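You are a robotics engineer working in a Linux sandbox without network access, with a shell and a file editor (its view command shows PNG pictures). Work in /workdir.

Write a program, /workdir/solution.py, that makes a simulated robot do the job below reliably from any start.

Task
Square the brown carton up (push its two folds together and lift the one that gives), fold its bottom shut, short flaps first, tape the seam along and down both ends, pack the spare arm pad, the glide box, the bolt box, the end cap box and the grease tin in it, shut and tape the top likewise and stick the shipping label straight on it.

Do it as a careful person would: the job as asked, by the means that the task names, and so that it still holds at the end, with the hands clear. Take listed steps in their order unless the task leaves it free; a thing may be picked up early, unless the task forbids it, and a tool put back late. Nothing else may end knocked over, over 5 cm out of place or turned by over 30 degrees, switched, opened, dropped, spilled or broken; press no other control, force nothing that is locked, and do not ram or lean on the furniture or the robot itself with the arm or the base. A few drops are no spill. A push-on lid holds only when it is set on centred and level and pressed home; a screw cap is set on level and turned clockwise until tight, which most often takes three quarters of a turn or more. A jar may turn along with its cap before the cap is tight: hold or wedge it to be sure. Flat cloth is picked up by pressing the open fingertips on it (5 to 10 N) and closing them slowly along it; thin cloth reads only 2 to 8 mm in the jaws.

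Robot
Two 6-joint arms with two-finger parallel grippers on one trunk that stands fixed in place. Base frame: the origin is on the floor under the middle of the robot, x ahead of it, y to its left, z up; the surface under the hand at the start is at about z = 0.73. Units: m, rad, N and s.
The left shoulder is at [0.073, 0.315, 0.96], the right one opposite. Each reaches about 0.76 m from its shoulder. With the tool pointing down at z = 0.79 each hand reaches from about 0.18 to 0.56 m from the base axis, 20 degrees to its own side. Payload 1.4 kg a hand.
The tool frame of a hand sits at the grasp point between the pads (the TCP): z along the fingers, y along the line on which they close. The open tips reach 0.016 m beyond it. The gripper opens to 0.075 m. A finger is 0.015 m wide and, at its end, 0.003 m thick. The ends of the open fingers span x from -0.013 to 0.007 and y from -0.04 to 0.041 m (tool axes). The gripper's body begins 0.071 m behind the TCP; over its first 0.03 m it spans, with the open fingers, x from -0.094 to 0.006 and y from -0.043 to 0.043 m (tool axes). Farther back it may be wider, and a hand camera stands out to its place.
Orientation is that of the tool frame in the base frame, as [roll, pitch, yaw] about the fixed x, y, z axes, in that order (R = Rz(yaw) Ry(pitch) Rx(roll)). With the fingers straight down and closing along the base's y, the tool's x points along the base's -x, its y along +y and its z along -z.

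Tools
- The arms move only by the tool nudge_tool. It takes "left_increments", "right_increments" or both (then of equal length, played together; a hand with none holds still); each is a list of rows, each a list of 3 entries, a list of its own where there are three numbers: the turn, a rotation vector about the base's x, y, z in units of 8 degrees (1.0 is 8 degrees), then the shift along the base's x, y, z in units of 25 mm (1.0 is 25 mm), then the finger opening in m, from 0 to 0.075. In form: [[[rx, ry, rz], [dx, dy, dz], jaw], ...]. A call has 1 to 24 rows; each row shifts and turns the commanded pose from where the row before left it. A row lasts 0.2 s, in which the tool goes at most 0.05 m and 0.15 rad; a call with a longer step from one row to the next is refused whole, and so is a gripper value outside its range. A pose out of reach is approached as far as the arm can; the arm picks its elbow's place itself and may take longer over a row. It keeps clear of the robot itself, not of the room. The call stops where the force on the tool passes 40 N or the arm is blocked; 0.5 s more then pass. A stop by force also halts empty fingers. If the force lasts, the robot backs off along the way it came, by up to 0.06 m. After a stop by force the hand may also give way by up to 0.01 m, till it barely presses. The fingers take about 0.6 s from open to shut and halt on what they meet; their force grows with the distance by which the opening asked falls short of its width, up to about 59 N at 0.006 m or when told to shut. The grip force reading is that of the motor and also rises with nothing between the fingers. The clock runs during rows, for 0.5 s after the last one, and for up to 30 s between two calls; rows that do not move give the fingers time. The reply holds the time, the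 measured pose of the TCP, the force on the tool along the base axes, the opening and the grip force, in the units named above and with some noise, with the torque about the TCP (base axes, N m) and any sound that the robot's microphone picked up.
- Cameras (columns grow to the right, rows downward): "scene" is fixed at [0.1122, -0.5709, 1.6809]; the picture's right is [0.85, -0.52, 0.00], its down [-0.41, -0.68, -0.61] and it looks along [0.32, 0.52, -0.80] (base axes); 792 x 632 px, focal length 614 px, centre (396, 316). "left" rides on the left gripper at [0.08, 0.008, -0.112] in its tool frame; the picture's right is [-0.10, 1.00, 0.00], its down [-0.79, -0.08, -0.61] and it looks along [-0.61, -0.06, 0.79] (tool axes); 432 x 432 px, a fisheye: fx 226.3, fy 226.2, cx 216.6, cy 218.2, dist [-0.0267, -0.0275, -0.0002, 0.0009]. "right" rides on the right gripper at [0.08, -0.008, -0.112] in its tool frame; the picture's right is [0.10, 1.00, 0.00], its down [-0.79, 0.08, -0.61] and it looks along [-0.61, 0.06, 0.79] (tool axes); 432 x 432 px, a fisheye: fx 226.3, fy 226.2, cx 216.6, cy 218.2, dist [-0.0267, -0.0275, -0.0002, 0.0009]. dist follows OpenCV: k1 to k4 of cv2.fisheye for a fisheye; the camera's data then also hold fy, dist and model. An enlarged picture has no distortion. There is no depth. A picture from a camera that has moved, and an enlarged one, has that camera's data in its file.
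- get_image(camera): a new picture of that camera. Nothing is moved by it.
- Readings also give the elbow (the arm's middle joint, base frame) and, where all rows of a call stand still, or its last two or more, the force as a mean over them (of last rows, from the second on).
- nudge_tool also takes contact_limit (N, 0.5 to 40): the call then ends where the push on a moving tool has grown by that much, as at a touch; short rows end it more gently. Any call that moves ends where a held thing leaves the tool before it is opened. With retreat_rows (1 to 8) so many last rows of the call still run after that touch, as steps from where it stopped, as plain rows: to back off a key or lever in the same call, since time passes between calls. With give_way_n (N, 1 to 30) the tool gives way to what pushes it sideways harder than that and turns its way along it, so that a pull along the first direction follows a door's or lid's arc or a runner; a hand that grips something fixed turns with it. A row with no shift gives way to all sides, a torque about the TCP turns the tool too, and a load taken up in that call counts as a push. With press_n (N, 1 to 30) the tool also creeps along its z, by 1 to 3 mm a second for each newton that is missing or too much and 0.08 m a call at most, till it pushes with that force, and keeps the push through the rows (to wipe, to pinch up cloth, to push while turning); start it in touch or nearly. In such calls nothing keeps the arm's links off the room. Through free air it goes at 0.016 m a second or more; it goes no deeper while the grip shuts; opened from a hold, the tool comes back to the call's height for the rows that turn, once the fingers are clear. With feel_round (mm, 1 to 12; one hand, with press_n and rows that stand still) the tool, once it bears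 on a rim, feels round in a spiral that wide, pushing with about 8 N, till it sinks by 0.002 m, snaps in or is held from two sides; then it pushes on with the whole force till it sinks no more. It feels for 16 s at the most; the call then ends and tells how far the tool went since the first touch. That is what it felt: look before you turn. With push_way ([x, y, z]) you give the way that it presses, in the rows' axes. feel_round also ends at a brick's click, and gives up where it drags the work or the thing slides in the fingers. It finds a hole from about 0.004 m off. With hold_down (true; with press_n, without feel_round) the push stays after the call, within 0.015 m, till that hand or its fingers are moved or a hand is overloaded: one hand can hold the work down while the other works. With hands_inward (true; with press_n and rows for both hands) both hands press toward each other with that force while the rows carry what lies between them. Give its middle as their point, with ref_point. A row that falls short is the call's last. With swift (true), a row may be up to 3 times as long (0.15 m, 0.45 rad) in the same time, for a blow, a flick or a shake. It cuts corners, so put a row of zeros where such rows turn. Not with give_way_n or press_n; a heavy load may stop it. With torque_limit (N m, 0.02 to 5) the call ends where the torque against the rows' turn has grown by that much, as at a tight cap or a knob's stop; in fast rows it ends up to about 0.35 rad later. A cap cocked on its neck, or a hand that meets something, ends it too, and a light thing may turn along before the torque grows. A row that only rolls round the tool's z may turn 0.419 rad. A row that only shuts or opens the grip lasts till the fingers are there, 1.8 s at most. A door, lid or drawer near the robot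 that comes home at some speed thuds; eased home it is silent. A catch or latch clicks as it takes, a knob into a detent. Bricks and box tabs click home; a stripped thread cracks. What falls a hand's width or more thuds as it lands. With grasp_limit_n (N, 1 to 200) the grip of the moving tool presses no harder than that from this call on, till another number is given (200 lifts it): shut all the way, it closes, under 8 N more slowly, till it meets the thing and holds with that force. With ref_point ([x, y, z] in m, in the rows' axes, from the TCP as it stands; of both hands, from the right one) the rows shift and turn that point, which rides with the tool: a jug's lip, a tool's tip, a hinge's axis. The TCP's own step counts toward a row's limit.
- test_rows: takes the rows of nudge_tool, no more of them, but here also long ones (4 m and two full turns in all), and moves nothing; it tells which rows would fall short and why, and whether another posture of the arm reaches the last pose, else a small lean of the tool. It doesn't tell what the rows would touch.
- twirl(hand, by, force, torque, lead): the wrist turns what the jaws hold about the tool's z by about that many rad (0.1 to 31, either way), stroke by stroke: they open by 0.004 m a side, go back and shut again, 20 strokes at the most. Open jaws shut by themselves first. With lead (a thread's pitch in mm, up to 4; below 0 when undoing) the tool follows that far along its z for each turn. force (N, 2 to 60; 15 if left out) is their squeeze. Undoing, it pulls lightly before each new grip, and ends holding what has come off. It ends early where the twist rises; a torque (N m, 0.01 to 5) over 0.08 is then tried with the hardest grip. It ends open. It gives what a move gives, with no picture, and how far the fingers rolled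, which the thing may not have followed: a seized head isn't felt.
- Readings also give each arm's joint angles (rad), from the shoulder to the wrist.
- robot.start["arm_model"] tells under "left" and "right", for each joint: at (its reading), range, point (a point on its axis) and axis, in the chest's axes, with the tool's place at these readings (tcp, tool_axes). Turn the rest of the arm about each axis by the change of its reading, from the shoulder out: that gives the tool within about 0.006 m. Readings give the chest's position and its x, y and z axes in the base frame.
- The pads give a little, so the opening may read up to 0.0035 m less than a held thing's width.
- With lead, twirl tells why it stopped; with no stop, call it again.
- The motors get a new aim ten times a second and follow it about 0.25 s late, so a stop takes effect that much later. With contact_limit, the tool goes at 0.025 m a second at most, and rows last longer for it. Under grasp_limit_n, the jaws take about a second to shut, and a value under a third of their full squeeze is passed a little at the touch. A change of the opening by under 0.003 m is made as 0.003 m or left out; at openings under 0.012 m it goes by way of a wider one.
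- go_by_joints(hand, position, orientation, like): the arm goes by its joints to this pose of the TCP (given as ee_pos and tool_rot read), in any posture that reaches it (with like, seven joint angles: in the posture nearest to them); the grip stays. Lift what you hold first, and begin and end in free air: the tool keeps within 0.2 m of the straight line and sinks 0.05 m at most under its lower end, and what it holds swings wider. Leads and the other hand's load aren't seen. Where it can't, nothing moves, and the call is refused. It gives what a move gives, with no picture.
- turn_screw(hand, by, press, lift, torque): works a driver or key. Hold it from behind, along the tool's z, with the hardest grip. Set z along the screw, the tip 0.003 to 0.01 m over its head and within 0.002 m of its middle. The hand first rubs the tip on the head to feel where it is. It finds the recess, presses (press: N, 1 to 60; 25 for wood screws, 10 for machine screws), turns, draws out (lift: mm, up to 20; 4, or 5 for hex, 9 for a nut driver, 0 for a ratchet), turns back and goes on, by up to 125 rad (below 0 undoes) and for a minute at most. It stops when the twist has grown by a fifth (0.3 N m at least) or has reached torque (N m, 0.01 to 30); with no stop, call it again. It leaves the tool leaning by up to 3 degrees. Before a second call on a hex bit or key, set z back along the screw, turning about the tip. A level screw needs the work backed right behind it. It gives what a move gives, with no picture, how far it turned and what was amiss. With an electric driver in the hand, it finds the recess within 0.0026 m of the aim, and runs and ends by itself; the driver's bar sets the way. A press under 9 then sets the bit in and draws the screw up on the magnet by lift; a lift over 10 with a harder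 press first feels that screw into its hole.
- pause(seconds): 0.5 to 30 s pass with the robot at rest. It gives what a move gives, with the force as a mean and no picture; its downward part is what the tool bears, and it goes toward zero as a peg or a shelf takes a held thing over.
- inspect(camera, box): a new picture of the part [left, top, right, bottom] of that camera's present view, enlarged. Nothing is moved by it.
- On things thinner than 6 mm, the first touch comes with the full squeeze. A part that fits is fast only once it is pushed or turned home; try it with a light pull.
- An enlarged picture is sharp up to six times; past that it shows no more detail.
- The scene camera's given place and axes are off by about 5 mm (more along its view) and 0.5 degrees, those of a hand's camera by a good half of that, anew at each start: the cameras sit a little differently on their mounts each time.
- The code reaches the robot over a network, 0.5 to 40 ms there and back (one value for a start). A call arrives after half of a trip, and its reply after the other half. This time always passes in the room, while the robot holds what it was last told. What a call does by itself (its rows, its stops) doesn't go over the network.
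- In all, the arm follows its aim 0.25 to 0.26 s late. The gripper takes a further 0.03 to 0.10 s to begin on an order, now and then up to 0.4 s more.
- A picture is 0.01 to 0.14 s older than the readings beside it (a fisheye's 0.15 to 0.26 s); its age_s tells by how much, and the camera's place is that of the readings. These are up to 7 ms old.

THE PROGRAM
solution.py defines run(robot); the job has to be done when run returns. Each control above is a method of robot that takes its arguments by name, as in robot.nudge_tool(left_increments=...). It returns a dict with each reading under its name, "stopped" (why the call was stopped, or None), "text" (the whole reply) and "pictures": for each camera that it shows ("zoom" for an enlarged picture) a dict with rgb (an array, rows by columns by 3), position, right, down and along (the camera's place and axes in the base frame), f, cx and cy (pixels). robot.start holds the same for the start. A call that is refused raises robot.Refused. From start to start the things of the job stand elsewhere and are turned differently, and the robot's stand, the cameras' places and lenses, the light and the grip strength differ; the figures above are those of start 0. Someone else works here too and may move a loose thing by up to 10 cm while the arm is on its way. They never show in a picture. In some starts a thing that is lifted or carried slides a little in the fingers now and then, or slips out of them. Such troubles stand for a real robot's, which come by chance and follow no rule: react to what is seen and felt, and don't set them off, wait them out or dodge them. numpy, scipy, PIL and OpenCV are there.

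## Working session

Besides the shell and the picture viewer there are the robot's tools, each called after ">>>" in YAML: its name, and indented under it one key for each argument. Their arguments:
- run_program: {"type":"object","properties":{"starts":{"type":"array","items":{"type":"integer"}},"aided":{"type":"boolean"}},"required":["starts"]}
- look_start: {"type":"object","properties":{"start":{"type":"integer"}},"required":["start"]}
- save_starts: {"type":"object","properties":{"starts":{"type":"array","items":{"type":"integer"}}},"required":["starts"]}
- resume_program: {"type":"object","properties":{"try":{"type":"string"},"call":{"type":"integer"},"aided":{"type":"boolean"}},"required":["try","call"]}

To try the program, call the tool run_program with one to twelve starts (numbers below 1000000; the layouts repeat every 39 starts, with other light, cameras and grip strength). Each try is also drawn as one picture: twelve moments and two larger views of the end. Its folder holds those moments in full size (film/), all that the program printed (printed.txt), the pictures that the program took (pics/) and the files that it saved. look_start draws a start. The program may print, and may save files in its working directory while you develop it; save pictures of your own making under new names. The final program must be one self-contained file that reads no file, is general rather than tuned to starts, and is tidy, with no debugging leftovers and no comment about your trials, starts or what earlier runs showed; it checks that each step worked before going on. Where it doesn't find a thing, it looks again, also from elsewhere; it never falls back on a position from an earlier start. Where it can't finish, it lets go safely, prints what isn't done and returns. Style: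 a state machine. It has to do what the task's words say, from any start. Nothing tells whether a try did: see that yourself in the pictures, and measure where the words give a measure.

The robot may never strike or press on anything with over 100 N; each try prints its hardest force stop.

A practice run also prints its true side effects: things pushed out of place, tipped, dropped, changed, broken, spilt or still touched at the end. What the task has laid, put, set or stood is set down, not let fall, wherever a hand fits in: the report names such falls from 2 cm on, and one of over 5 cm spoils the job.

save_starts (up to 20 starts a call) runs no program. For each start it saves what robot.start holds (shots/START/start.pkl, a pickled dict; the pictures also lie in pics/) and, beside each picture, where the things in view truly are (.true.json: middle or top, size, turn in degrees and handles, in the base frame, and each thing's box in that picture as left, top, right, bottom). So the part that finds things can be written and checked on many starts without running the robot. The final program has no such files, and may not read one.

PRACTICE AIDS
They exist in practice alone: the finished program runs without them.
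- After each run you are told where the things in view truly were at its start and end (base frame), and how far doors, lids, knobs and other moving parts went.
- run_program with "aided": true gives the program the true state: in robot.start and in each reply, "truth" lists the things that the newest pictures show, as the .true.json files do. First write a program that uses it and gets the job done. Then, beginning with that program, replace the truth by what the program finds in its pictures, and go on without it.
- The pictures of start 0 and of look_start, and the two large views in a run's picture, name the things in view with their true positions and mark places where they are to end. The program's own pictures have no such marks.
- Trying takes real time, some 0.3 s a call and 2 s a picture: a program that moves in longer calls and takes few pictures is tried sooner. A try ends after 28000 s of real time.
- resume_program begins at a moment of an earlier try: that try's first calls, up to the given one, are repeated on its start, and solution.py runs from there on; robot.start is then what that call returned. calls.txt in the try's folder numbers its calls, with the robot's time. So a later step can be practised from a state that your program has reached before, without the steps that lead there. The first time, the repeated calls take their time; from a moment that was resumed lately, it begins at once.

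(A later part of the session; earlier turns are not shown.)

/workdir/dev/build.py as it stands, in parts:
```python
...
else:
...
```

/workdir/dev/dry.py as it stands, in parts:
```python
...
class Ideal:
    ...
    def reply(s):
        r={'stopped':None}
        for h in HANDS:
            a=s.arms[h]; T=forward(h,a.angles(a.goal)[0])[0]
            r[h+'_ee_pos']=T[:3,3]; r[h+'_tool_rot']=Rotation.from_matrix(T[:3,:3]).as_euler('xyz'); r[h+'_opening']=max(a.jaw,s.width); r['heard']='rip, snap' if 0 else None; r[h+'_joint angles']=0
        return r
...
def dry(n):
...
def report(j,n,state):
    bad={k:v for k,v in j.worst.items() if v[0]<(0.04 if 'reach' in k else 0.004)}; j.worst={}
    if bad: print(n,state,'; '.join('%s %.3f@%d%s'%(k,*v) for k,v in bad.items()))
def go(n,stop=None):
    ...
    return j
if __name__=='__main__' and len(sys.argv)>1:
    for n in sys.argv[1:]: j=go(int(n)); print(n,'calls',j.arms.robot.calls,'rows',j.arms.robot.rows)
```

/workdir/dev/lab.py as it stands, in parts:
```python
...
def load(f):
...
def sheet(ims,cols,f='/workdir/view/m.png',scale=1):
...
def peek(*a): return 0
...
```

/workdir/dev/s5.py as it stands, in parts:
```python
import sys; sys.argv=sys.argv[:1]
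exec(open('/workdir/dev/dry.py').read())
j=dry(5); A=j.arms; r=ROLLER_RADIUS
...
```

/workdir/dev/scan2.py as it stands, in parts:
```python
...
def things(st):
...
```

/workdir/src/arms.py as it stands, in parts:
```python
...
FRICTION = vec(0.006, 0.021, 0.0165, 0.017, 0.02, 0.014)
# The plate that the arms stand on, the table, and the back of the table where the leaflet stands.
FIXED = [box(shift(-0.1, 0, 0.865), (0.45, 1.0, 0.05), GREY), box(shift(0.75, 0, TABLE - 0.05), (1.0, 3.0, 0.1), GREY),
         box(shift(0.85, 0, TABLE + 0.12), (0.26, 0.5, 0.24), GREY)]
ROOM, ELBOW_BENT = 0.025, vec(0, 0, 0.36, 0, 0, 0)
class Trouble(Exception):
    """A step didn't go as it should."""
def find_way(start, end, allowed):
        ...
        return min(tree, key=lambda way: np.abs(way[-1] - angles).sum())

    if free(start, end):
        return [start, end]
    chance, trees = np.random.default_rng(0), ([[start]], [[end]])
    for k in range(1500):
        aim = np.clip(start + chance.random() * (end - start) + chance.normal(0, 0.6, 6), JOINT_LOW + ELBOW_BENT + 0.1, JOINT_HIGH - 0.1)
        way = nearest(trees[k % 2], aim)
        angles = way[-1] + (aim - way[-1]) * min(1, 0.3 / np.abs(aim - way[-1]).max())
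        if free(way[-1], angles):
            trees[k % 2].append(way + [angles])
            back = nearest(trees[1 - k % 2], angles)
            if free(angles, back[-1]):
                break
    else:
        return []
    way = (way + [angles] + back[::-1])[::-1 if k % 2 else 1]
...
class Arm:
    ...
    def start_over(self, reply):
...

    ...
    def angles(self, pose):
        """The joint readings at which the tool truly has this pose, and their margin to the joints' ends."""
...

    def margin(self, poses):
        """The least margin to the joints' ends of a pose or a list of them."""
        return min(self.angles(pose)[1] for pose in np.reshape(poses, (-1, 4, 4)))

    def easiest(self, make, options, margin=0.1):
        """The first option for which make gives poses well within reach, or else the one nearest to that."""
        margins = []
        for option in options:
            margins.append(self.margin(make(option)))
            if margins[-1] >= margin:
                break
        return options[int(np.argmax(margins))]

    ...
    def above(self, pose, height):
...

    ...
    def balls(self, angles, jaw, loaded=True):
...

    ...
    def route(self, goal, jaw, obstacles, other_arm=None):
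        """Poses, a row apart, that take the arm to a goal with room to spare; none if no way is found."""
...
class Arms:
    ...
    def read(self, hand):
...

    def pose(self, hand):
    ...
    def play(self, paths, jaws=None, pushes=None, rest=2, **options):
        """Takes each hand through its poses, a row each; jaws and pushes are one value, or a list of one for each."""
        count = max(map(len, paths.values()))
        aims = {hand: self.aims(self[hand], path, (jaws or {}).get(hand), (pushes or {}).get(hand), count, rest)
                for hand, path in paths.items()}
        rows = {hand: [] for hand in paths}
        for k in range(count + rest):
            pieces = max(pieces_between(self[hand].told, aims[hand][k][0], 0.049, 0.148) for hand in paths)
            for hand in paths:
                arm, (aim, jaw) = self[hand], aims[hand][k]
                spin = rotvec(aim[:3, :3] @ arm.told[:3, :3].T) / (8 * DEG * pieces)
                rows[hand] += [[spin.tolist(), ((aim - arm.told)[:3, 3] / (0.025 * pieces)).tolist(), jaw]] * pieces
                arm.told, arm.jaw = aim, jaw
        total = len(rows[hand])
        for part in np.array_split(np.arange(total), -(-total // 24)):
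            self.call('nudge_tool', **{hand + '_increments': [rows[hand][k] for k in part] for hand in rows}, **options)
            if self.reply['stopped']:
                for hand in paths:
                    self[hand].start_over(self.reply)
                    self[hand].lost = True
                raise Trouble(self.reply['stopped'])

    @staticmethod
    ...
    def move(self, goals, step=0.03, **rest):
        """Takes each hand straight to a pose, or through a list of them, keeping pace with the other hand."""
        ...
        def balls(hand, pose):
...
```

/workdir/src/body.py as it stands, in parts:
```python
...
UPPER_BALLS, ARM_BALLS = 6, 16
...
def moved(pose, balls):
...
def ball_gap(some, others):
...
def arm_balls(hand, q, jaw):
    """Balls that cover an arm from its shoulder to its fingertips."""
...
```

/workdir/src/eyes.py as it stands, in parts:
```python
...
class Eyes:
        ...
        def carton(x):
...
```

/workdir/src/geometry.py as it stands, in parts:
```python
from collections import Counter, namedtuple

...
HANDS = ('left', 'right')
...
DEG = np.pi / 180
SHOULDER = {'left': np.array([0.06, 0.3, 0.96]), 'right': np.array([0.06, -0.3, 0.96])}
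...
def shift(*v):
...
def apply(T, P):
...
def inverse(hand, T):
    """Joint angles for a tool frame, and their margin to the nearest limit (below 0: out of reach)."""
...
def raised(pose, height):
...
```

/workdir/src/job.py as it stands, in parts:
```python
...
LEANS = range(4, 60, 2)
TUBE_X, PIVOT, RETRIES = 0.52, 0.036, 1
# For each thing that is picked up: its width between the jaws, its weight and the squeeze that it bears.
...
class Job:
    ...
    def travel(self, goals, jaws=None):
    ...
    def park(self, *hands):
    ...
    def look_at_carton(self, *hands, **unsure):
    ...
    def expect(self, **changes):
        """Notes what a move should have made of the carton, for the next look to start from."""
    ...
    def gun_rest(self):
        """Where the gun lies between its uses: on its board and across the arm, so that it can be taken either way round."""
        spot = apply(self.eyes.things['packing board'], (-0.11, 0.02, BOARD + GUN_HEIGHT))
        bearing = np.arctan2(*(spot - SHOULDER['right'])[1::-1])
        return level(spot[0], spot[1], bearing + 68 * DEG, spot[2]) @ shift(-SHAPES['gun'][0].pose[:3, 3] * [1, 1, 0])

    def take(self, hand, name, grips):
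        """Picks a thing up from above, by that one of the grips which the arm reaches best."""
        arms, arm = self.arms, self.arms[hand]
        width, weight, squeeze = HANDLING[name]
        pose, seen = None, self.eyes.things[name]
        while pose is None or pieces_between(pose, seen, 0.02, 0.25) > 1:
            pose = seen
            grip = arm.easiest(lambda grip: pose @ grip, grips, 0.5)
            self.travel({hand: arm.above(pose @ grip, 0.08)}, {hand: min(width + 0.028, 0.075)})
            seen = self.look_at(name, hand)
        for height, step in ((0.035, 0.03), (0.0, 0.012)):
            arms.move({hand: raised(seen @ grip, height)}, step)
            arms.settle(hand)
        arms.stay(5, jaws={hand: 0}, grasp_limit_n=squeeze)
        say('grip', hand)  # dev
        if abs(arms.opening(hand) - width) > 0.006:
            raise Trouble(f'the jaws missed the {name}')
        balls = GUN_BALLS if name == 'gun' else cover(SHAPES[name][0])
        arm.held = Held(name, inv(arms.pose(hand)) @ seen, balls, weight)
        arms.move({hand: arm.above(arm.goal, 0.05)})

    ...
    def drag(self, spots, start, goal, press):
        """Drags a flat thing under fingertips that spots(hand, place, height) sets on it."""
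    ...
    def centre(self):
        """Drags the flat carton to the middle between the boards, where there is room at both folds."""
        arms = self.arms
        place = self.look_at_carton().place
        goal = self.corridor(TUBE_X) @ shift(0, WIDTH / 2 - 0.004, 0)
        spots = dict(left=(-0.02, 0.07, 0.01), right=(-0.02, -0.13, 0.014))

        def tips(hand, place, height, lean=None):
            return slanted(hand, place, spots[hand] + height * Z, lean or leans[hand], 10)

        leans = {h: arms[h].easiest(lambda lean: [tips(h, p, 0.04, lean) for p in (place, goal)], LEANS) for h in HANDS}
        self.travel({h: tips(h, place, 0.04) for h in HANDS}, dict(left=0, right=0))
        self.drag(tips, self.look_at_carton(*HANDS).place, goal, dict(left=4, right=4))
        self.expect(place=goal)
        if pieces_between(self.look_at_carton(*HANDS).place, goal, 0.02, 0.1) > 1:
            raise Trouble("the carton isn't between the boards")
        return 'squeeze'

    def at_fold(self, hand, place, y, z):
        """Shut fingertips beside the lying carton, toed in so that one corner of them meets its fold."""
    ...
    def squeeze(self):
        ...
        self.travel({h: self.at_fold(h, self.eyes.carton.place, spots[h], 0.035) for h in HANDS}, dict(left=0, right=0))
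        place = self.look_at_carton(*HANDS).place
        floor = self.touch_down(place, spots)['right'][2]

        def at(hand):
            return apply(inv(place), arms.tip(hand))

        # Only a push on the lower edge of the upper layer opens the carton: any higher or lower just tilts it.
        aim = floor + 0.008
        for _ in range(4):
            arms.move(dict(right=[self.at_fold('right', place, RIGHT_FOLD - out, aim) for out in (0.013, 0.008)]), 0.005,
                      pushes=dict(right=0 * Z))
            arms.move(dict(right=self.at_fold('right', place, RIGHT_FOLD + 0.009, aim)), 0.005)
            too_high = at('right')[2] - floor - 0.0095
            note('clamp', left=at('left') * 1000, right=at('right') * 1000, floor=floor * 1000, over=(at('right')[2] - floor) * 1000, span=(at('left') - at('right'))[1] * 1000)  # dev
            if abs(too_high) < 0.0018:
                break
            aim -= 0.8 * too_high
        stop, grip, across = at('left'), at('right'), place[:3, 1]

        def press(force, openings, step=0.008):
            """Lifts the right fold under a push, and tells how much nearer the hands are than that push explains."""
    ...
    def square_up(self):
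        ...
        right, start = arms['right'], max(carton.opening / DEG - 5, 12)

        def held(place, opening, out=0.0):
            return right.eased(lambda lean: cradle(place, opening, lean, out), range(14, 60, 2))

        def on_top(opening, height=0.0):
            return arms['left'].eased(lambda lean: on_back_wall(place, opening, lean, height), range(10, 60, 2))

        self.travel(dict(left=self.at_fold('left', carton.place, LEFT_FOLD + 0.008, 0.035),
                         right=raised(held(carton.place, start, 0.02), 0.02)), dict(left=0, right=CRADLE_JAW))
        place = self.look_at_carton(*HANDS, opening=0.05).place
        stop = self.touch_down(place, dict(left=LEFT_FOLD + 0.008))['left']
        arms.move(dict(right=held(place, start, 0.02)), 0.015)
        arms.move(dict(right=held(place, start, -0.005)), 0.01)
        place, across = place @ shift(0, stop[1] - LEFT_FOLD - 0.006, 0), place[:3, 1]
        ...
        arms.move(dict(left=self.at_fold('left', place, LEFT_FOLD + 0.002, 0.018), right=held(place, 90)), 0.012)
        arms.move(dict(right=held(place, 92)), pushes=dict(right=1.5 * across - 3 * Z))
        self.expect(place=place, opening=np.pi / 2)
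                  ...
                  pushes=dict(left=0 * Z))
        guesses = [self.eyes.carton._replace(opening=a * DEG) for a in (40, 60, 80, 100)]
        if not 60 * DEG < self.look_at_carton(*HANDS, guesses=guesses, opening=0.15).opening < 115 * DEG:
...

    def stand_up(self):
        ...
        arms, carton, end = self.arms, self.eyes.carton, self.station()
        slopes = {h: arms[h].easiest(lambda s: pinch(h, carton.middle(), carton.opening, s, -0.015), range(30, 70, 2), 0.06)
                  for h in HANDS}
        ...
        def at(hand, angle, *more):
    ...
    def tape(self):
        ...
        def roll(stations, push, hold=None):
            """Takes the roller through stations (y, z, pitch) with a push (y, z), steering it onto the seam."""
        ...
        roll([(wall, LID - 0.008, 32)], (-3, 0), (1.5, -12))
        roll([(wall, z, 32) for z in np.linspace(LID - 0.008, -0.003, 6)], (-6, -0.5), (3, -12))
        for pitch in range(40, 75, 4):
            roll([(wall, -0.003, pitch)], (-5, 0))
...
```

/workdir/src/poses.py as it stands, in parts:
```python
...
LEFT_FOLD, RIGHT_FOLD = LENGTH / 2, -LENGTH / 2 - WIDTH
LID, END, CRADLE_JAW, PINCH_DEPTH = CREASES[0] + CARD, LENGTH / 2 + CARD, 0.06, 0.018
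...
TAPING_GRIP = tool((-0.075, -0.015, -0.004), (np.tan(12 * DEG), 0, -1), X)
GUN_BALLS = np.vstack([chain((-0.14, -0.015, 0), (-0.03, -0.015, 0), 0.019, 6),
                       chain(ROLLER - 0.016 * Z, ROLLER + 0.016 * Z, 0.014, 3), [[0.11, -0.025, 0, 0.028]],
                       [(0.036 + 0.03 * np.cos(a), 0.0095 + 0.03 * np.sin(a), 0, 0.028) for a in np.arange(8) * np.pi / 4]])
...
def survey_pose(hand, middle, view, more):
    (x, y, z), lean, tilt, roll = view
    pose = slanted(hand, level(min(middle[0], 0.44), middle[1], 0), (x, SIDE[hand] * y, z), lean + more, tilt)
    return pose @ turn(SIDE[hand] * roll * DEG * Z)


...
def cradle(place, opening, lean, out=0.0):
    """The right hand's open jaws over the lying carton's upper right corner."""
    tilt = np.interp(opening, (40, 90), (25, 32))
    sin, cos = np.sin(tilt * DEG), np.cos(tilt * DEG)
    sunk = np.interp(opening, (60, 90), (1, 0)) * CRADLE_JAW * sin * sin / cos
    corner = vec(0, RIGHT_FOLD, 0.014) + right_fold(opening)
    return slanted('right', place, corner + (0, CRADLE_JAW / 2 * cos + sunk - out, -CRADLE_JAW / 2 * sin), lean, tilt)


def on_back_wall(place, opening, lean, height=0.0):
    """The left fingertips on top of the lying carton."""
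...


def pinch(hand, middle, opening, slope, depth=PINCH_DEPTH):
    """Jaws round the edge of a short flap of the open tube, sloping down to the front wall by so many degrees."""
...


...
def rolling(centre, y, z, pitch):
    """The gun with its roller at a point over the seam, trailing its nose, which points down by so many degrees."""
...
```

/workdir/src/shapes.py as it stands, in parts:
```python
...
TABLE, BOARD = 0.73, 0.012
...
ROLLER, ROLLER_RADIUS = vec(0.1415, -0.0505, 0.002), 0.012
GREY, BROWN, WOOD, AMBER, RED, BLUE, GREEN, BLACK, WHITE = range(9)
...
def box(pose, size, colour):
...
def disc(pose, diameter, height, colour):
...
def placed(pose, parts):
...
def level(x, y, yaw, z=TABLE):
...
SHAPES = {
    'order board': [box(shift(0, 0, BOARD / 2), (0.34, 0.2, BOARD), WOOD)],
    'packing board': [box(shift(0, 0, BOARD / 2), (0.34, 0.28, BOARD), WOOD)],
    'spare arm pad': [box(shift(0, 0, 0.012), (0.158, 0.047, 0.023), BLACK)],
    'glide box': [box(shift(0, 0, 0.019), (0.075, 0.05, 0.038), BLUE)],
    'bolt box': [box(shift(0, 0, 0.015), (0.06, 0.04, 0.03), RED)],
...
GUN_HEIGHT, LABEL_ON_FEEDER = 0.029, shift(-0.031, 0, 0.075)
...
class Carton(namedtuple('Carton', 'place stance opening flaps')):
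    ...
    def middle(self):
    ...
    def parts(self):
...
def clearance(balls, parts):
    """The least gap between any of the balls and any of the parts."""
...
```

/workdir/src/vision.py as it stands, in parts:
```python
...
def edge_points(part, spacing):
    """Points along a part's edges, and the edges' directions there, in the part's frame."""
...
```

```bash
cd /workdir; python3 - <<'E'
import re
def sub(f,a,b,n=1):
    s=open(f).read(); assert s.count(a)>=1,(f,a); open(f,'w').write(s.replace(a,b) if n==0 else s.replace(a,b,n))
sub('src/arms.py','''# The plate that the arms stand on, the table, and the back of the table where the leaflet stands.
FIXED = [box(shift(-0.1, 0, 0.865), (0.45, 1.0, 0.05), GREY), box(shift(0.75, 0, TABLE - 0.05), (1.0, 3.0, 0.1), GREY),
         box(shift(0.85, 0, TABLE + 0.12), (0.26, 0.5, 0.24), GREY)]''','''# The bar that the arms stand on, the table, the back of the table where the leaflet stands, and the robot's mast.
FIXED = [box(shift(-0.09, 0, 0.845), (0.47, 1.0, 0.13), GREY), box(shift(0.75, 0, TABLE - 0.05), (1.0, 3.0, 0.1), GREY),
         box(shift(0.85, 0, TABLE + 0.12), (0.26, 0.5, 0.24), GREY), disc(shift(0, 0, 1.2), 0.1, 0.8, GREY)]''')
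sub('src/arms.py','''            if self.reply['stopped']:
                for hand in paths:
                    self[hand].start_over(self.reply)
                    self[hand].lost = True
                raise Trouble(self.reply['stopped'])
''','''            shortfalls = [float(length) for length in re.findall(r'short by ([\\d.]+) m', self.reply['text'])]
            for hand in paths:
                self[hand].lost |= bool(self.reply['stopped'] or shortfalls)
            if self.reply['stopped'] or max(shortfalls, default=0) > 0.006:
                for hand in paths:
                    self[hand].start_over(self.reply)
                raise Trouble(self.reply['stopped'] or 'a hand fell short of its place')
''')
sub('src/geometry.py','from collections import','import re\nfrom collections import')
sub('src/poses.py','''    tilt = np.interp(opening, (40, 90), (25, 32))
    sin, cos = np.sin(tilt * DEG), np.cos(tilt * DEG)
    sunk = np.interp(opening, (60, 90), (1, 0)) * CRADLE_JAW * sin * sin / cos
''','''    tilt = np.interp(opening, (40, 93, 111), (25, 32, 6))
    sin, cos = np.sin(tilt * DEG), np.cos(tilt * DEG)
    sunk = np.interp(opening, (60, 90, 93, 111), (CRADLE_JAW * sin * sin / cos, 0, 0, -0.009))
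''')
s=open('src/poses.py').read(); a=s.index('def on_back_wall'); b=s.index('def pinch'); open('src/poses.py','w').write(s[:a]+s[b:])
s=open('src/job.py').read(); a=s.index("        arms.move(dict(right=held(place, 92))"); b=s.index("        guesses = [self.eyes.carton._replace(opening=a * DEG) for a in (40")
s=s[:a]+'''        arms.move(dict(right=[held(place, 91), held(place, 92), held(place, 93)]), pushes=dict(right=1.5 * across - 6 * Z))
        peek('shifted')  # dev
        self.expect(place=place, opening=np.pi / 2)
        arms.move(dict(left=self.at_fold('left', place, LEFT_FOLD + 0.025, 0.06)))
        self.park('left')
        peek('alone')  # dev
        arms.play(dict(right=[held(place, a) for a in range(96, 115, 3)]))
        peek('114')  # dev
        arms.play(dict(right=[held(place, a) for a in range(116, 141, 4)]), pushes=dict(right=-2 * Z), rest=10)
        peek('over')  # dev
        arms.play(dict(right=[raised(held(place, a), 0.006) for a in range(136, 110, -4)]), pushes=dict(right=0 * Z), rest=0)
        arms.move(dict(right=right.above(held(place, 111), 0.06)), 0.015)
'''+s[b:]
a=s.index("        def on_top(opening"); b=s.index("        self.travel(dict(left=self.at_fold('left', carton.place")
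s=s[:a]+s[b:]
s=s.replace("TUBE_X, PIVOT, RETRIES = 0.52,","TUBE_X, PIVOT, RETRIES = 0.548,")
s=s.replace("self.drag(tips, self.look_at_carton(*HANDS).place, goal, dict(left=4, right=4))","self.drag(tips, self.look_at_carton(*HANDS).place, shift(0.012 * X) @ goal, dict(left=4, right=4))")
s=s.replace("too_high = at('right')[2] - floor - 0.0095","too_high = at('right')[2] - floor - 0.0102").replace("aim = floor + 0.008","aim = floor + 0.012")
s=s.replace("-0.015), range(30, 70, 2), 0.06)","-0.015), range(26, 70, 2), 0.06)")
open('src/job.py','w').write(s)
sub('dev/dry.py',"r={'stopped':None}","r={'stopped':None,'text':''}")
sub('dev/dry.py',"(0.04 if 'reach' in k else 0.004)","(0.04 if 'reach' in k else 0.03 if 'trunk' in k else 0.004)")
E
time dev/dd
```

```text
0 stand_up trunk r 0.027@351
0 tape trunk r -0.011@471
0 label trunk r 0.024@621
1 centre reach r 0.028@114 far
1 stand_up reach l 0.036@364 +3
1 tape trunk r -0.010@471
1 label trunk r 0.025@638
2 squeeze around l -0.005@300 end cap; around r -0.001@252 packing
2 square_up around l -0.004@252 end cap
2 stand_up reach l -0.008@364 +3
2 tape trunk r 0.001@471
2 label trunk r 0.023@638
3 stand_up reach l 0.039@364 +3
3 tape trunk r -0.010@471
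3 label trunk r 0.026@638
4 stand_up reach l -0.008@364 +3
4 tape trunk r 0.001@471
4 label trunk r 0.024@638
5 centre reach r 0.026@114 far
5 stand_up reach l 0.001@364 +3
5 tape trunk r -0.001@471
5 label trunk r 0.024@638
6 survey trunk l 0.012@204; trunk r 0.012@204
6 squeeze around l 0.002@282 order b; around r 0.000@252 packing
6 tape trunk r -0.011@471
7 survey trunk l 0.021@204; around r 0.003@204 gun; trunk r 0.021@204
7 turn_gun trunk r 0.022@96
7 stand_up reach l -0.008@364 +3
7 tape trunk r 0.001@471
7 label trunk r -0.005@624
8 centre reach l 0.040@114 far
8 squeeze around r 0.001@252 gun
8 stand_up reach l -0.008@364 +3
8 tape trunk r 0.001@471
8 label trunk r 0.023@638
9 squeeze around l -0.002@300 end cap; around r -0.005@252 gun
9 square_up around l -0.000@252 end cap; around r 0.004@319 gun
9 tape trunk r -0.011@471
9 label trunk r 0.029@638
10 centre reach l -0.007@114 far
10 squeeze around l 0.002@300 spare a
10 square_up around l 0.004@252 spare a
10 stand_up reach l -0.008@364 +3
10 tape trunk r 0.001@471
10 label trunk r 0.023@638
11 squeeze around l 0.003@282 spare a
11 stand_up reach l -0.008@364 +3
11 tape trunk r 0.001@471
12 survey trunk l -0.008@204; trunk r -0.008@204
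12 centre reach l 0.034@120 far
12 squeeze around l -0.001@282 order b; around r -0.003@269 packing
12 square_up around l -0.001@252 order b
12 stand_up reach l -0.008@364 +3
12 tape trunk r 0.001@471
12 label trunk r 0.006@621
13 centre reach l -0.015@114 far
13 stand_up reach l -0.008@364 +3
13 tape trunk r 0.001@471
13 label trunk r 0.023@638
14 stand_up reach l 0.016@364 +3
14 tape trunk r -0.005@471
14 turn_carton reach r 0.005@175 +3
15 squeeze around r 0.003@252 gun
15 stand_up trunk r 0.026@351
15 tape trunk r -0.011@471
15 label trunk r 0.029@638
16 centre reach l -0.027@114 far
16 stand_up reach l -0.008@364 +3
16 tape trunk r 0.001@471
16 label trunk r 0.023@638
17 tape trunk r -0.011@471
18 stand_up reach l -0.008@364 +3
18 tape trunk r 0.001@471
18 label trunk r 0.007@621
19 turn_gun around r -0.000@99 label
19 centre reach l 0.035@120 far
19 squeeze around r -0.011@252 gun
19 square_up around r -0.005@319 gun
19 stand_up TROUBLE no free way for the arms [351, 25]
real	2m19.134s
user	4m34.283s
sys	0m0.975s
```

```bash
cd /workdir; cat > /tmp/a.py <<'E'
exec(open('/workdir/dev/lab.py').read())
out=pickle.load(open('/tmp/bound.pkl','rb'))
BODY=[box(shift(-0.1,0,.84),(0.45,1.0,.1),GREY)]
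def gaps(T):
    q=inverse('left',T)[0]; B=arm_balls('left',q,.04)
    return np.array([clearance(B[i:i+1],BODY) for i in range(len(B))]),B
F=np.array([gaps(P[-1])[0] for T,b,P in out if len(P)]); Bk=np.array([gaps(T)[0] for T,b,_ in out if b])
for i in range(9,34): 
    m=Bk[:,6:].argmin(1)+6==i
    print(i,'free low',np.percentile(F[:,i],[0,0.5,2,5]),'blocked n',m.sum(),np.percentile(Bk[m,i],[10,50,90]) if m.any() else '')
print('cam free negative')
for T,b,P in out:
    if len(P):
        g,B=gaps(P[-1])
        if g[23]<0.012: print('%.3f'%g[23],B[23,:3],P[-1][:3,0],P[-1][:3,2],b)
E
python3 /tmp/a.py | head -70; sed -n '471p;621p;624p;638p;364p' src/job.py
```

```text
9 free low [0.025 0.058 0.088 0.111] blocked n 1 [0.015 0.015 0.015]
10 free low [0.031 0.043 0.065 0.083] blocked n 0 
11 free low [0.025 0.032 0.046 0.055] blocked n 0 
12 free low [-0.005  0.01   0.024  0.035] blocked n 7 [0.005 0.011 0.022]
13 free low [-0.     0.015  0.029  0.04 ] blocked n 0 
14 free low [0.009 0.013 0.019 0.029] blocked n 2 [0.014 0.016 0.019]
15 free low [-0.009 -0.001  0.007  0.015] blocked n 59 [-0.003  0.011  0.029]
16 free low [-0.004  0.004  0.012  0.02 ] blocked n 0 
17 free low [0.006 0.012 0.021 0.028] blocked n 2 [0.011 0.013 0.015]
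18 free low [0.022 0.024 0.029 0.038] blocked n 1 [0.021 0.021 0.021]
19 free low [0.017 0.026 0.039 0.048] blocked n 0 
20 free low [-0.001  0.01   0.02   0.032] blocked n 0 
21 free low [-0.011 -0.007  0.004  0.015] blocked n 0 
22 free low [-0.03  -0.017 -0.009 -0.002] blocked n 1 [0.008 0.008 0.008]
23 free low [-0.057 -0.038 -0.031 -0.025] blocked n 274 [-0.014  0.017  0.027]
24 free low [-0.006  0.011  0.028  0.04 ] blocked n 17 [0.016 0.036 0.048]
25 free low [0.006 0.021 0.031 0.042] blocked n 4 [0.027 0.03  0.042]
26 free low [0.015 0.022 0.031 0.04 ] blocked n 5 [0.026 0.034 0.037]
27 free low [0.001 0.019 0.027 0.035] blocked n 13 [0.021 0.036 0.05 ]
28 free low [0.013 0.03  0.046 0.068] blocked n 6 [0.019 0.038 0.048]
29 free low [0.024 0.033 0.05  0.063] blocked n 0 
30 free low [0.031 0.034 0.048 0.056] blocked n 0 
31 free low [0.012 0.022 0.036 0.048] blocked n 8 [0.031 0.048 0.053]
32 free low [0.017 0.025 0.043 0.056] blocked n 3 [0.034 0.037 0.054]
33 free low [0.021 0.027 0.044 0.053] blocked n 0 
cam free negative
0.010 [0.121 0.109 0.922] [-0.797  0.548  0.254] [ 0.224  0.658 -0.719] 1
-0.034 [0.11  0.332 0.878] [-0.52   0.025 -0.854] [ 0.854  0.038 -0.519] 0
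0.011 [0.093 0.165 0.923] [-0.603  0.193 -0.774] [ 0.666 -0.413 -0.621] 0
-0.027 [0.12  0.343 0.868] [-0.772  0.583 -0.254] [ 0.627  0.631 -0.457] 0
-0.015 [0.118 0.248 0.897] [-0.603 -0.383 -0.7  ] [ 0.664  0.246 -0.707] 0
-0.002 [ 0.093 -0.105  0.91 ] [-0.507 -0.162 -0.846] [ 0.815 -0.411 -0.409] 0
-0.012 [0.124 0.037 0.9  ] [-0.553 -0.37  -0.747] [ 0.448  0.624 -0.64 ] 0
-0.029 [0.07  0.058 0.883] [-0.577 -0.52  -0.63 ] [ 0.725  0.03  -0.688] 1
-0.009 [ 0.107 -0.008  0.903] [-0.752  0.579 -0.315] [ 0.607  0.422 -0.673] 0
0.009 [0.114 0.325 0.921] [-0.571  0.809  0.143] [ 0.737  0.581 -0.344] 1
-0.057 [0.09  0.448 0.838] [-0.651  0.216 -0.728] [ 0.571 -0.493 -0.657] 0
-0.015 [0.055 0.103 0.897] [-0.395  0.391 -0.831] [ 0.812 -0.274 -0.515] 0
-0.004 [0.114 0.285 0.908] [-0.304 -0.545 -0.781] [ 0.953 -0.175 -0.248] 0
-0.019 [0.095 0.389 0.893] [-0.627 -0.761 -0.167] [ 0.733 -0.504 -0.457] 1
-0.031 [0.056 0.053 0.881] [-0.473  0.53  -0.704] [ 0.871  0.163 -0.463] 0
-0.013 [0.062 0.018 0.899] [-0.325  0.343 -0.881] [ 0.932 -0.042 -0.36 ] 0
-0.025 [0.11  0.231 0.887] [-0.773 -0.005 -0.634] [ 0.546 -0.513 -0.662] 1
-0.004 [ 0.142 -0.017  0.896] [-0.005  0.409 -0.912] [ 0.591 -0.735 -0.333] 0
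0.011 [0.075 0.179 0.923] [-0.413  0.57  -0.71 ] [ 0.683 -0.322 -0.656] 0
0.010 [0.156 0.156 0.898] [-0.214  0.977 -0.012] [ 0.589  0.119 -0.8  ] 1
0.009 [0.123 0.411 0.921] [-0.234  0.761 -0.605] [ 0.713 -0.288 -0.639] 0
-0.026 [ 0.054 -0.046  0.886] [-0.733  0.253 -0.631] [ 0.668  0.441 -0.599] 0
-0.021 [0.126 0.45  0.808] [-0.616  0.306 -0.726] [ 0.701 -0.208 -0.682] 1
0.009 [0.14  0.298 0.763] [-0.771  0.361 -0.525] [ 0.581  0.735 -0.348] 1
0.003 [0.127 0.111 0.915] [-0.334 -0.289 -0.897] [ 0.784  0.444 -0.435] 0
-0.029 [0.071 0.128 0.883] [-0.365  0.239 -0.9  ] [ 0.86  -0.284 -0.424] 0
-0.021 [0.126 0.149 0.876] [-0.984 -0.061 -0.169] [ 0.092  0.641 -0.762] 0
-0.015 [0.126 0.087 0.896] [-0.398  0.814 -0.423] [ 0.726 -0.001 -0.687] 1
-0.022 [0.125 0.134 0.88 ] [-0.886  0.42  -0.197] [ 0.371  0.386 -0.845] 0
-0.023 [0.113 0.335 0.889] [-0.67   0.044 -0.741] [ 0.593 -0.57  -0.569] 1
-0.017 [0.111 0.249 0.895] [-0.487 -0.402 -0.775] [ 0.864 -0.096 -0.494] 1
-0.007 [0.134 0.154 0.901] [-0.918  0.163  0.362] [-0.256  0.453 -0.854] 0
-0.027 [0.12  0.464 0.817] [-0.328  0.375 -0.867] [ 0.774 -0.421 -0.474] 1
-0.027 [0.12  0.064 0.874] [-0.314 -0.002 -0.949] [ 0.871  0.396 -0.289] 0
-0.007 [0.084 0.155 0.905] [-0.643  0.524 -0.558] [ 0.756  0.551 -0.353] 0
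-0.026 [ 0.117 -0.056  0.886] [-0.493 -0.078 -0.867] [ 0.654 -0.691 -0.309] 0
-0.019 [ 0.128 -0.019  0.892] [-0.477  0.876 -0.069] [ 0.576  0.253 -0.777] 1
-0.021 [0.126 0.03  0.891] [-0.617 -0.381 -0.689] [ 0.56   0.403 -0.724] 0
-0.004 [0.136 0.192 0.904] [-0.918 -0.395  0.02 ] [-0.253  0.547 -0.798] 1
-0.011 [0.133 0.121 0.898] [-0.774  0.632 -0.035] [ 0.617  0.741 -0.266] 0
0.003 [ 0.149 -0.031  0.897] [-0.634 -0.044 -0.772] [ 0.613  0.579 -0.537] 0
-0.014 [ 0.129 -0.012  0.897] [-0.913  0.385  0.134] [-0.262 -0.301 -0.917] 0
-0.024 [0.111 0.237 0.888] [-0.759 -0.167 -0.63 ] [ 0.528 -0.723 -0.445] 0
-0.012 [0.112 0.237 0.9  ] [-0.786 -0.452 -0.422] [ 0.613 -0.487 -0.622] 1
            arms.move({h: [hold(h, *stage) for stage in stages] for h in HANDS})
                arms.move({**{h: arms[h].goal for h in pushes}, 'right': aim(*station)}, 0.012, pushes=pushes, rest=1)
        self.travel(dict(right=at(label, 0.045, 0.02, grip)), dict(right=0.03))
            arms.move(dict(right=at(label, back, 0, grip)), 0.01)
        arms.move(dict(right=[at(spot(), 0.03, 0.01, grip), at(spot(), 0.04, 0.06, grip)]), 0.008)
```

```bash
cd /workdir; cat > /tmp/a.py <<'E'
exec(open('/workdir/dev/lab.py').read())
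BODY=[box(shift(-0.1,0,.84),(0.45,1.0,.1),GREY)]
def gaps(T):
    q,m=inverse('right',T); B=arm_balls('right',q,.022)
    g=np.array([clearance(B[i:i+1],BODY) for i in range(len(B))]); i=6+g[6:].argmin(); return '%d:%.3f m%.2f'%(i,g[i],m)
for x,y,zc in((.405,.04,.137),(.405,-.05,.137),(.42,.04,.137),(.42,-.05,.137),(.44,.04,.137),(.46,.04,.055),(.46,-.05,.055)):
    U=level(x,y,(54+130*y)*DEG,TABLE+zc); wall=END+ROLLER_RADIUS; top=LID+ROLLER_RADIUS
    print(x,y,zc,[gaps(rolling(U,*s)@TAPING_GRIP) for s in((-wall-.035,.02,88),(-wall,0,88),(-.115,top,82),(0,top,78),(.115,top,36),(wall,LID,32),(wall,-.003,32),(wall,-.003,50),(wall,-.003,72))])
E
python3 /tmp/a.py; sed -n '455,475p' src/job.py
```

```text
0.405 0.04 0.137 ['6:0.271 m0.78', '6:0.276 m0.84', '6:0.283 m0.96', '23:0.271 m1.29', '23:0.142 m0.79', '23:0.121 m0.71', '23:0.063 m0.71', '23:0.096 m0.91', '23:0.132 m0.99']
0.405 -0.05 0.137 ['6:0.285 m0.76', '8:0.281 m0.82', '6:0.289 m0.96', '23:0.255 m1.10', '23:0.143 m0.64', '23:0.121 m0.56', '23:0.063 m0.56', '23:0.097 m0.75', '23:0.130 m0.86']
0.42 0.04 0.137 ['6:0.267 m0.78', '6:0.273 m0.83', '6:0.280 m0.94', '23:0.282 m1.27', '23:0.145 m0.83', '23:0.122 m0.75', '23:0.064 m0.75', '23:0.101 m0.95', '23:0.141 m1.01']
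0.42 -0.05 0.137 ['6:0.282 m0.76', '7:0.282 m0.82', '6:0.289 m0.95', '23:0.266 m1.14', '23:0.146 m0.68', '23:0.123 m0.60', '23:0.066 m0.60', '23:0.103 m0.79', '23:0.138 m0.88']
0.44 0.04 0.137 ['6:0.261 m0.77', '6:0.268 m0.82', '6:0.276 m0.92', '6:0.288 m1.23', '23:0.151 m0.88', '23:0.125 m0.80', '23:0.070 m0.80', '23:0.111 m1.00', '23:0.153 m1.04']
0.46 0.04 0.055 ['6:0.254 m0.76', '6:0.259 m0.81', '6:0.271 m0.91', '9:0.268 m1.16', '23:0.091 m0.83', '23:0.060 m0.74', '31:0.010 m0.54', '23:0.072 m0.76', '23:0.124 m0.85']
0.46 -0.05 0.055 ['7:0.270 m0.76', '8:0.264 m0.81', '8:0.278 m0.93', '23:0.251 m0.95', '23:0.094 m0.78', '23:0.065 m0.70', '31:0.029 m0.54', '23:0.075 m0.76', '23:0.120 m0.71']
        def aim(y, z, pitch):
            return rolling(centre @ shift(steer, 0, 0), y, z, pitch) @ inv(gun.held.pose)

        def look():
            views = eyes.overlook(centre[:3, 3], 0.35) + eyes.look(*HANDS)
            eyes.find_held('right', views)
            gun.point = apply(gun.held.pose, ROLLER)
            return eyes.find_carton(views, flaps=0.05).centre()

        def roll(stations, push, hold=None):
            """Takes the roller through stations (y, z, pitch) with a push (y, z), steering it onto the seam."""
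            nonlocal steer
            pushes = dict(right=centre[:3, 1:3] @ push)
            if hold:
                pushes['left'] = centre[:3, 1:3] @ hold
            for station in stations:
                arms.move({**{h: arms[h].goal for h in pushes}, 'right': aim(*station)}, 0.012, pushes=pushes, rest=1)
                off = apply(inv(centre), arms.tip('right'))
                steer = np.clip(steer - 0.5 * off[0], -0.03, 0.03)
                note('  roll', at=(off * 1000).round(), steer=round(steer * 1000), F=centre[:3, :3].T @ arms.force('right'), heard=arms.heard[-1])  # dev
```

```bash
cd /workdir; cat dev/layouts.py; cat > dev/map.py <<'E'
"""top-down map of job state: map.py layout state"""
exec(open('/workdir/dev/dry.py').read().split("if __name__=='__main__' and")[0])
def plan(j,title='',k=520):
    im=np.full((int(.75*k),int(1.3*k),3),255,np.uint8); px=lambda P:np.column_stack([(0.65-P[:,1])*k,(0.85-P[:,0])*k]).astype(np.int32)
    for p in FIXED[:1]+FIXED[2:3]+j.eyes.parts():
        P=apply(p.pose,edge_points(p,0.003)[0]); u=px(P); u=u[(u[:,0]>=0)&(u[:,0]<im.shape[1])&(u[:,1]>=0)&(u[:,1]<im.shape[0])]; im[u[:,1],u[:,0]]=[(90,90,90),(30,90,150),(100,180,200),(0,150,255),(0,0,255),(255,0,0),(0,160,0),(0,0,0),(200,0,200)][p.colour]
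    for h in HANDS:
        a=j.arms[h]; B=a.balls(a.angles(a.goal)[0],a.jaw)
        for b,u in zip(B,px(B)): cv2.circle(im,tuple(map(int,u)),int(b[3]*k),(200,200,200) if b[2]>.85 else (0,200,0),1)
    cv2.putText(im,title,(5,15),0,0.5,(0,0,0)); return im
if __name__=='__main__':
    sheet([plan(go(int(a.split(':')[0]),a.split(':')[1]),a) for a in sys.argv[1:]],2)
E
python3 dev/map.py 19:square_up 19:stand_up 9:square_up 2:square_up >/dev/null
```

```text
exec(open('/workdir/dev/lab.py').read())
def layout(n):
    th=[]
    for f in glob.glob('/workdir/shots/%d/pics/*.true.json'%n):
        t=json.load(open(f)); th+=t['things'] if isinstance(t,dict) else t
    K=truth_carton(th); P=true_poses(th)
    F=K[0]@wall_frames(K[1])[0]
    return Carton(level(*F[:2,3],heading(F)),LYING,2*DEG,np.zeros(4)),P,th
if __name__=='__main__':
  for n in range(20):
    C,P,th=layout(n); U=C.place
    L,R=apply(U,[0,.12,.016]),apply(U,[0,-.29,.016])
    parts=lambda *ns:[p for k in ns if k in P for p in placed(P[k],SHAPES[k])]
    g=lambda p,*ns:1000*clearance(np.array([[*p[:2],.74,0]]),parts(*ns))
    print(n,'c',U[:2,3],'h %3.0f'%(heading(U)/DEG),'L',L[:2],'gap %3.0f'%g(L,'order board'),'R',R[:2],'gap %3.0f gun %3.0f'%(g(R,'packing board'),g(R,'gun')),'ob',P['order board'][:2,3],'%3.0f'%(heading(P['order board'])/DEG),'pb',P['packing board'][:2,3],'%3.0f'%(heading(P['packing board'])/DEG),'gun',P['gun'][:2,3],'%3.0f'%(heading(P['gun'])/DEG),'lab',P['label'][:2,3] if 'label' in P else '')
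```

View /workdir/view/m.png

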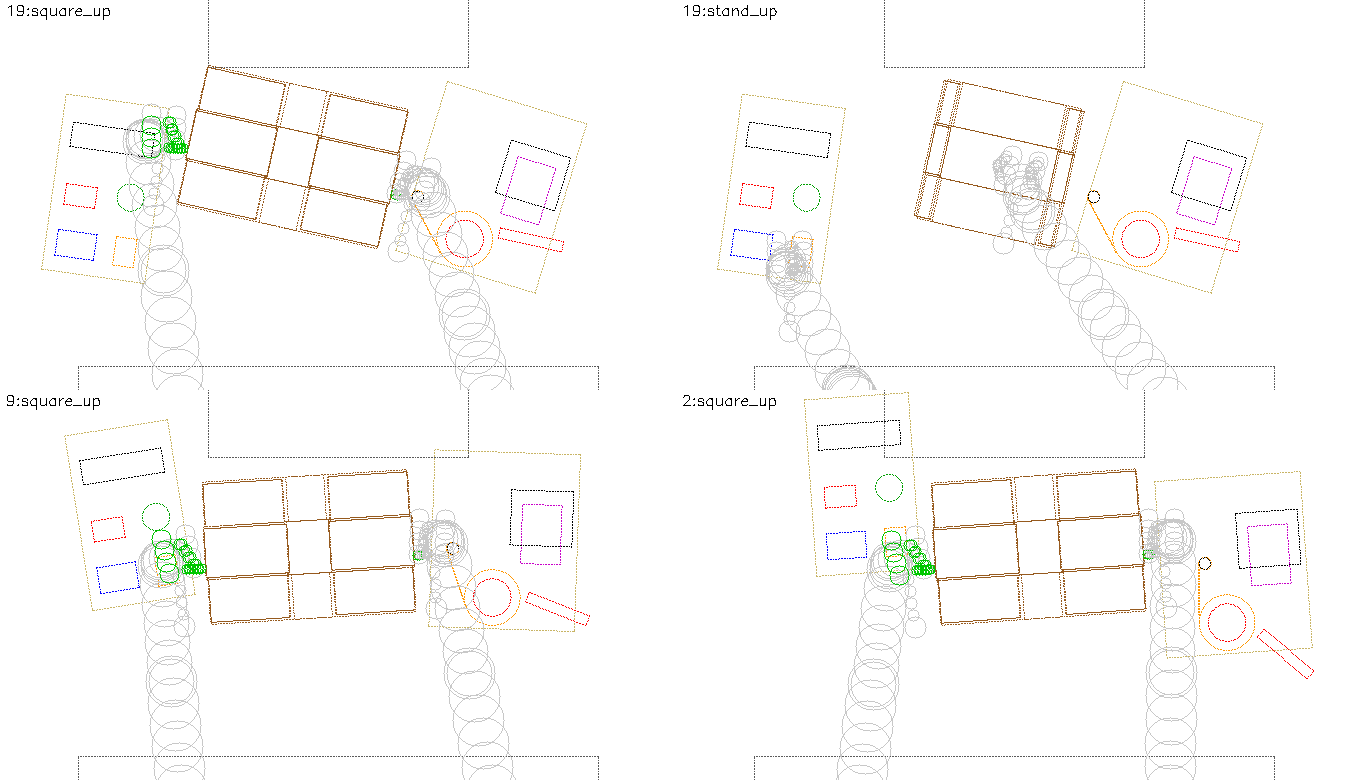

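```bash
cd /workdir; cat > dev/sub.py <<'E'
def sub(f,a,b):
    f='/workdir/'+(f if '/' in f else 'src/'+f+'.py'); s=open(f).read(); assert s.count(a)==1,(f,a,s.count(a)); open(f,'w').write(s.replace(a,b))
def cut(f,a,b,new=''):
    f='/workdir/'+(f if '/' in f else 'src/'+f+'.py'); s=open(f).read(); assert s.count(a)==1,(f,a,s.count(a)); i=s.index(a); k=s.index(b,i) if b else len(s); open(f,'w').write(s[:i]+new+s[k:])
E
python3 - <<'E'
exec(open('/workdir/dev/sub.py').read())
sub('job','(-0.11, 0.02, BOARD + GUN_HEIGHT)','(-0.118, 0.0, BOARD + GUN_HEIGHT)')
sub('job','bearing + 68 * DEG','bearing + 67 * DEG')
sub('job','roll([(wall, z, 32) for z in np.linspace(LID - 0.008, -0.003, 6)]','roll(np.linspace((wall, LID - 0.008, 32), (wall, -0.003, 38), 6)')
sub('job','for pitch in range(40, 75, 4)','for pitch in range(42, 75, 4)')
sub('poses','min(middle[0], 0.44)','np.clip(middle[0], 0.42, 0.44)')
sub('arms','''            margins.append(self.margin(make(option)))
''','''            margins.append(min(map(self.ease, np.reshape(make(option), (-1, 4, 4)))))
''')
sub('arms','''    def margin(self, poses):
        """The least margin to the joints' ends of a pose or a list of them."""
        return min(self.angles(pose)[1] for pose in np.reshape(poses, (-1, 4, 4)))
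''','''    def margin(self, pose):
        return self.angles(pose)[1]

    def ease(self, pose):
        """How well a pose is within reach: by its margin to the joints' ends and by the room beside the robot's bar."""
        angles, margin = self.angles(pose)
        return min(margin, 4 * clearance(arm_balls(self.hand, angles, 0.03)[UPPER_BALLS:], FIXED[:1]))
''')
E
cat > /tmp/a.py <<'E'
exec(open('/workdir/dev/dry.py').read().split("if __name__=='__main__' and")[0])
j=go(19,'stand_up'); c=j.eyes.carton; print(c)
for h in HANDS:
    a=j.arms[h]
    for T in(a.goal,pinch(h,c.middle(),c.opening,26,-0.015)):
        q,m=a.angles(T); B=a.balls(q,.06); print(h,q,m,clearance(B[6:],j.eyes.parts()),clearance(B[6:],FIXED),ball_gap(B[:UPPER_BALLS],B[ARM_BALLS:]))
    print(len(a.route(T,.04,j.eyes.parts())))
E
python3 /tmp/a.py; dev/dd 2 6 7 8 9 12 15 18
```

```text
19 turn_gun around r 0.000@92 label
19 centre reach l 0.035@120 far
19 squeeze around r -0.005@252 gun
19 square_up around r 0.004@319 gun
Carton(place=array([[ 0.976,  0.216,  0.   ,  0.539],
       [-0.216,  0.976,  0.   ,  0.043],
       [ 0.   ,  0.   ,  1.   ,  0.73 ],
       [ 0.   ,  0.   ,  0.   ,  1.   ]]), stance=0, opening=1.3962634015954636, flaps=array([0., 0., 0., 0.]))
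left [ 0.471  0.089  1.638  1.243 -0.201  0.441] 0.29333961639241557 0.2010630532201041 0.17769824293909411 0.09757195536014618
left [-0.476  0.313  2.783 -1.055  0.308  0.041] 0.27054859433354617 0.02680040726006326 0.04506271817462421 0.13051243694139794
13
right [ 0.601  0.889  0.638  1.139 -0.26   0.791] 0.15743493458438423 0.0407606110966704 0.17389277433382908 0.18329734942219403
right [ 1.009  0.378  2.451 -0.401 -0.963  0.952] 0.5734108457068795 0.026800407260063122 0.036029963855665724 0.1844119981720225
0
2 squeeze around l -0.005@300 end cap; around r -0.001@252 packing
2 square_up around l -0.004@252 end cap
2 stand_up reach l -0.008@364 +3
2 tape trunk r 0.022@471
6 survey trunk l 0.029@204; trunk r 0.029@204
6 squeeze around l 0.002@282 order b; around r 0.000@252 packing
6 tape trunk r 0.009@471
7 survey trunk l 0.029@204; around r 0.003@204 gun; trunk r 0.029@204
7 turn_gun around r -0.009@96 feeder; trunk r 0.021@96
7 stand_up reach l -0.008@364 +3
7 tape around r -0.007@81 feeder
7 lay_gun around r -0.007@89 feeder
7 tape around r -0.007@81 feeder; trunk r 0.022@471
7 lay_gun around r -0.007@89 feeder; trunk r 0.028@96
7 return_gun around r -0.012@96 feeder; trunk r 0.026@96
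7 label trunk r 0.029@624
8 centre reach l 0.040@114 far
8 squeeze around r 0.004@269 packing
8 stand_up reach l -0.008@364 +3
8 tape trunk r 0.022@471
9 squeeze around l -0.002@300 end cap; around r 0.002@252 packing
9 square_up around l -0.000@252 end cap
9 tape trunk r 0.009@471
12 survey trunk l 0.029@204; around r 0.003@204 gun; trunk r 0.029@204
12 turn_gun around r -0.007@96 feeder
12 centre reach l 0.034@120 far
12 squeeze around l -0.001@282 order b; around r -0.003@269 packing
12 square_up around l -0.001@252 order b
12 stand_up reach l -0.008@364 +3
12 tape around r -0.005@81 feeder
12 lay_gun around r -0.005@89 feeder
12 tape around r -0.005@81 feeder; trunk r 0.022@471
12 lay_gun around r -0.005@87 feeder
12 return_gun around r -0.006@96 feeder
15 stand_up trunk r 0.026@351
15 tape trunk r 0.009@471
18 turn_gun around r 0.004@96 feeder
18 stand_up reach l -0.008@364 +3
18 tape trunk r 0.022@471
```

```bash
cd /workdir; python3 - <<'E'
exec(open('/workdir/dev/sub.py').read())
cut('job','        spot = apply(self.eyes.things[\'packing board\'], (-0.118','    def take(','''        things, rests = self.eyes.things, []
        for across in np.linspace(-0.005, 0.035, 9):
            x, y, z = apply(things['packing board'], (-0.115, across, BOARD + GUN_HEIGHT))
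            bearing = np.arctan2(y - SHOULDER['right'][1], x - SHOULDER['right'][0])
            rests.append(level(x, y, bearing + 67 * DEG, z) @ shift(-SHAPES['gun'][0].pose[:3, 3] * [1, 1, 0]))
        return max(rests, key=lambda rest: min(clearance(moved(rest, GUN_BALLS), placed(things['feeder'], SHAPES['feeder'])), 0.01))

''')
sub('arms','min(1, 0.3 / np.abs(aim - way[-1]).max())','min(1, chance.uniform(0.05, 0.35) / np.abs(aim - way[-1]).max())')
E
python3 /tmp/a.py | tail -2; dev/dd 7 12 19 18
```

```text
right [ 1.009  0.378  2.451 -0.401 -0.963  0.952] 0.5734108457068795 0.026800407260063122 0.036029963855665724 0.1844119981720225
13
7 survey trunk l 0.029@207; around r 0.003@207 gun; trunk r 0.029@207
7 stand_up reach l -0.008@367 +3
7 tape trunk r 0.029@76
7 lay_gun trunk r 0.029@102
7 tape trunk r 0.022@474
7 lay_gun trunk r 0.029@90
7 return_gun trunk r 0.022@99
7 label trunk r 0.029@627
12 survey trunk l 0.029@207; around r 0.003@207 gun; trunk r 0.029@207
12 centre reach l 0.034@123 far
12 squeeze around l -0.001@285 order b; around r -0.003@272 packing
12 square_up around l -0.001@255 order b
12 stand_up reach l -0.008@367 +3
12 tape trunk r 0.022@474
19 turn_gun around r 0.000@95 label
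19 centre reach l 0.035@123 far
19 squeeze around r -0.005@255 gun
19 stand_up trunk r 0.029@354
19 tape trunk r 0.009@474
19 return_gun around r 0.000@76 label
18 stand_up reach l -0.008@367 +3
18 tape trunk r 0.022@474
```

```bash
cd /workdir; python3 dev/build.py RETRIES=1
```

```text
(no output)
```

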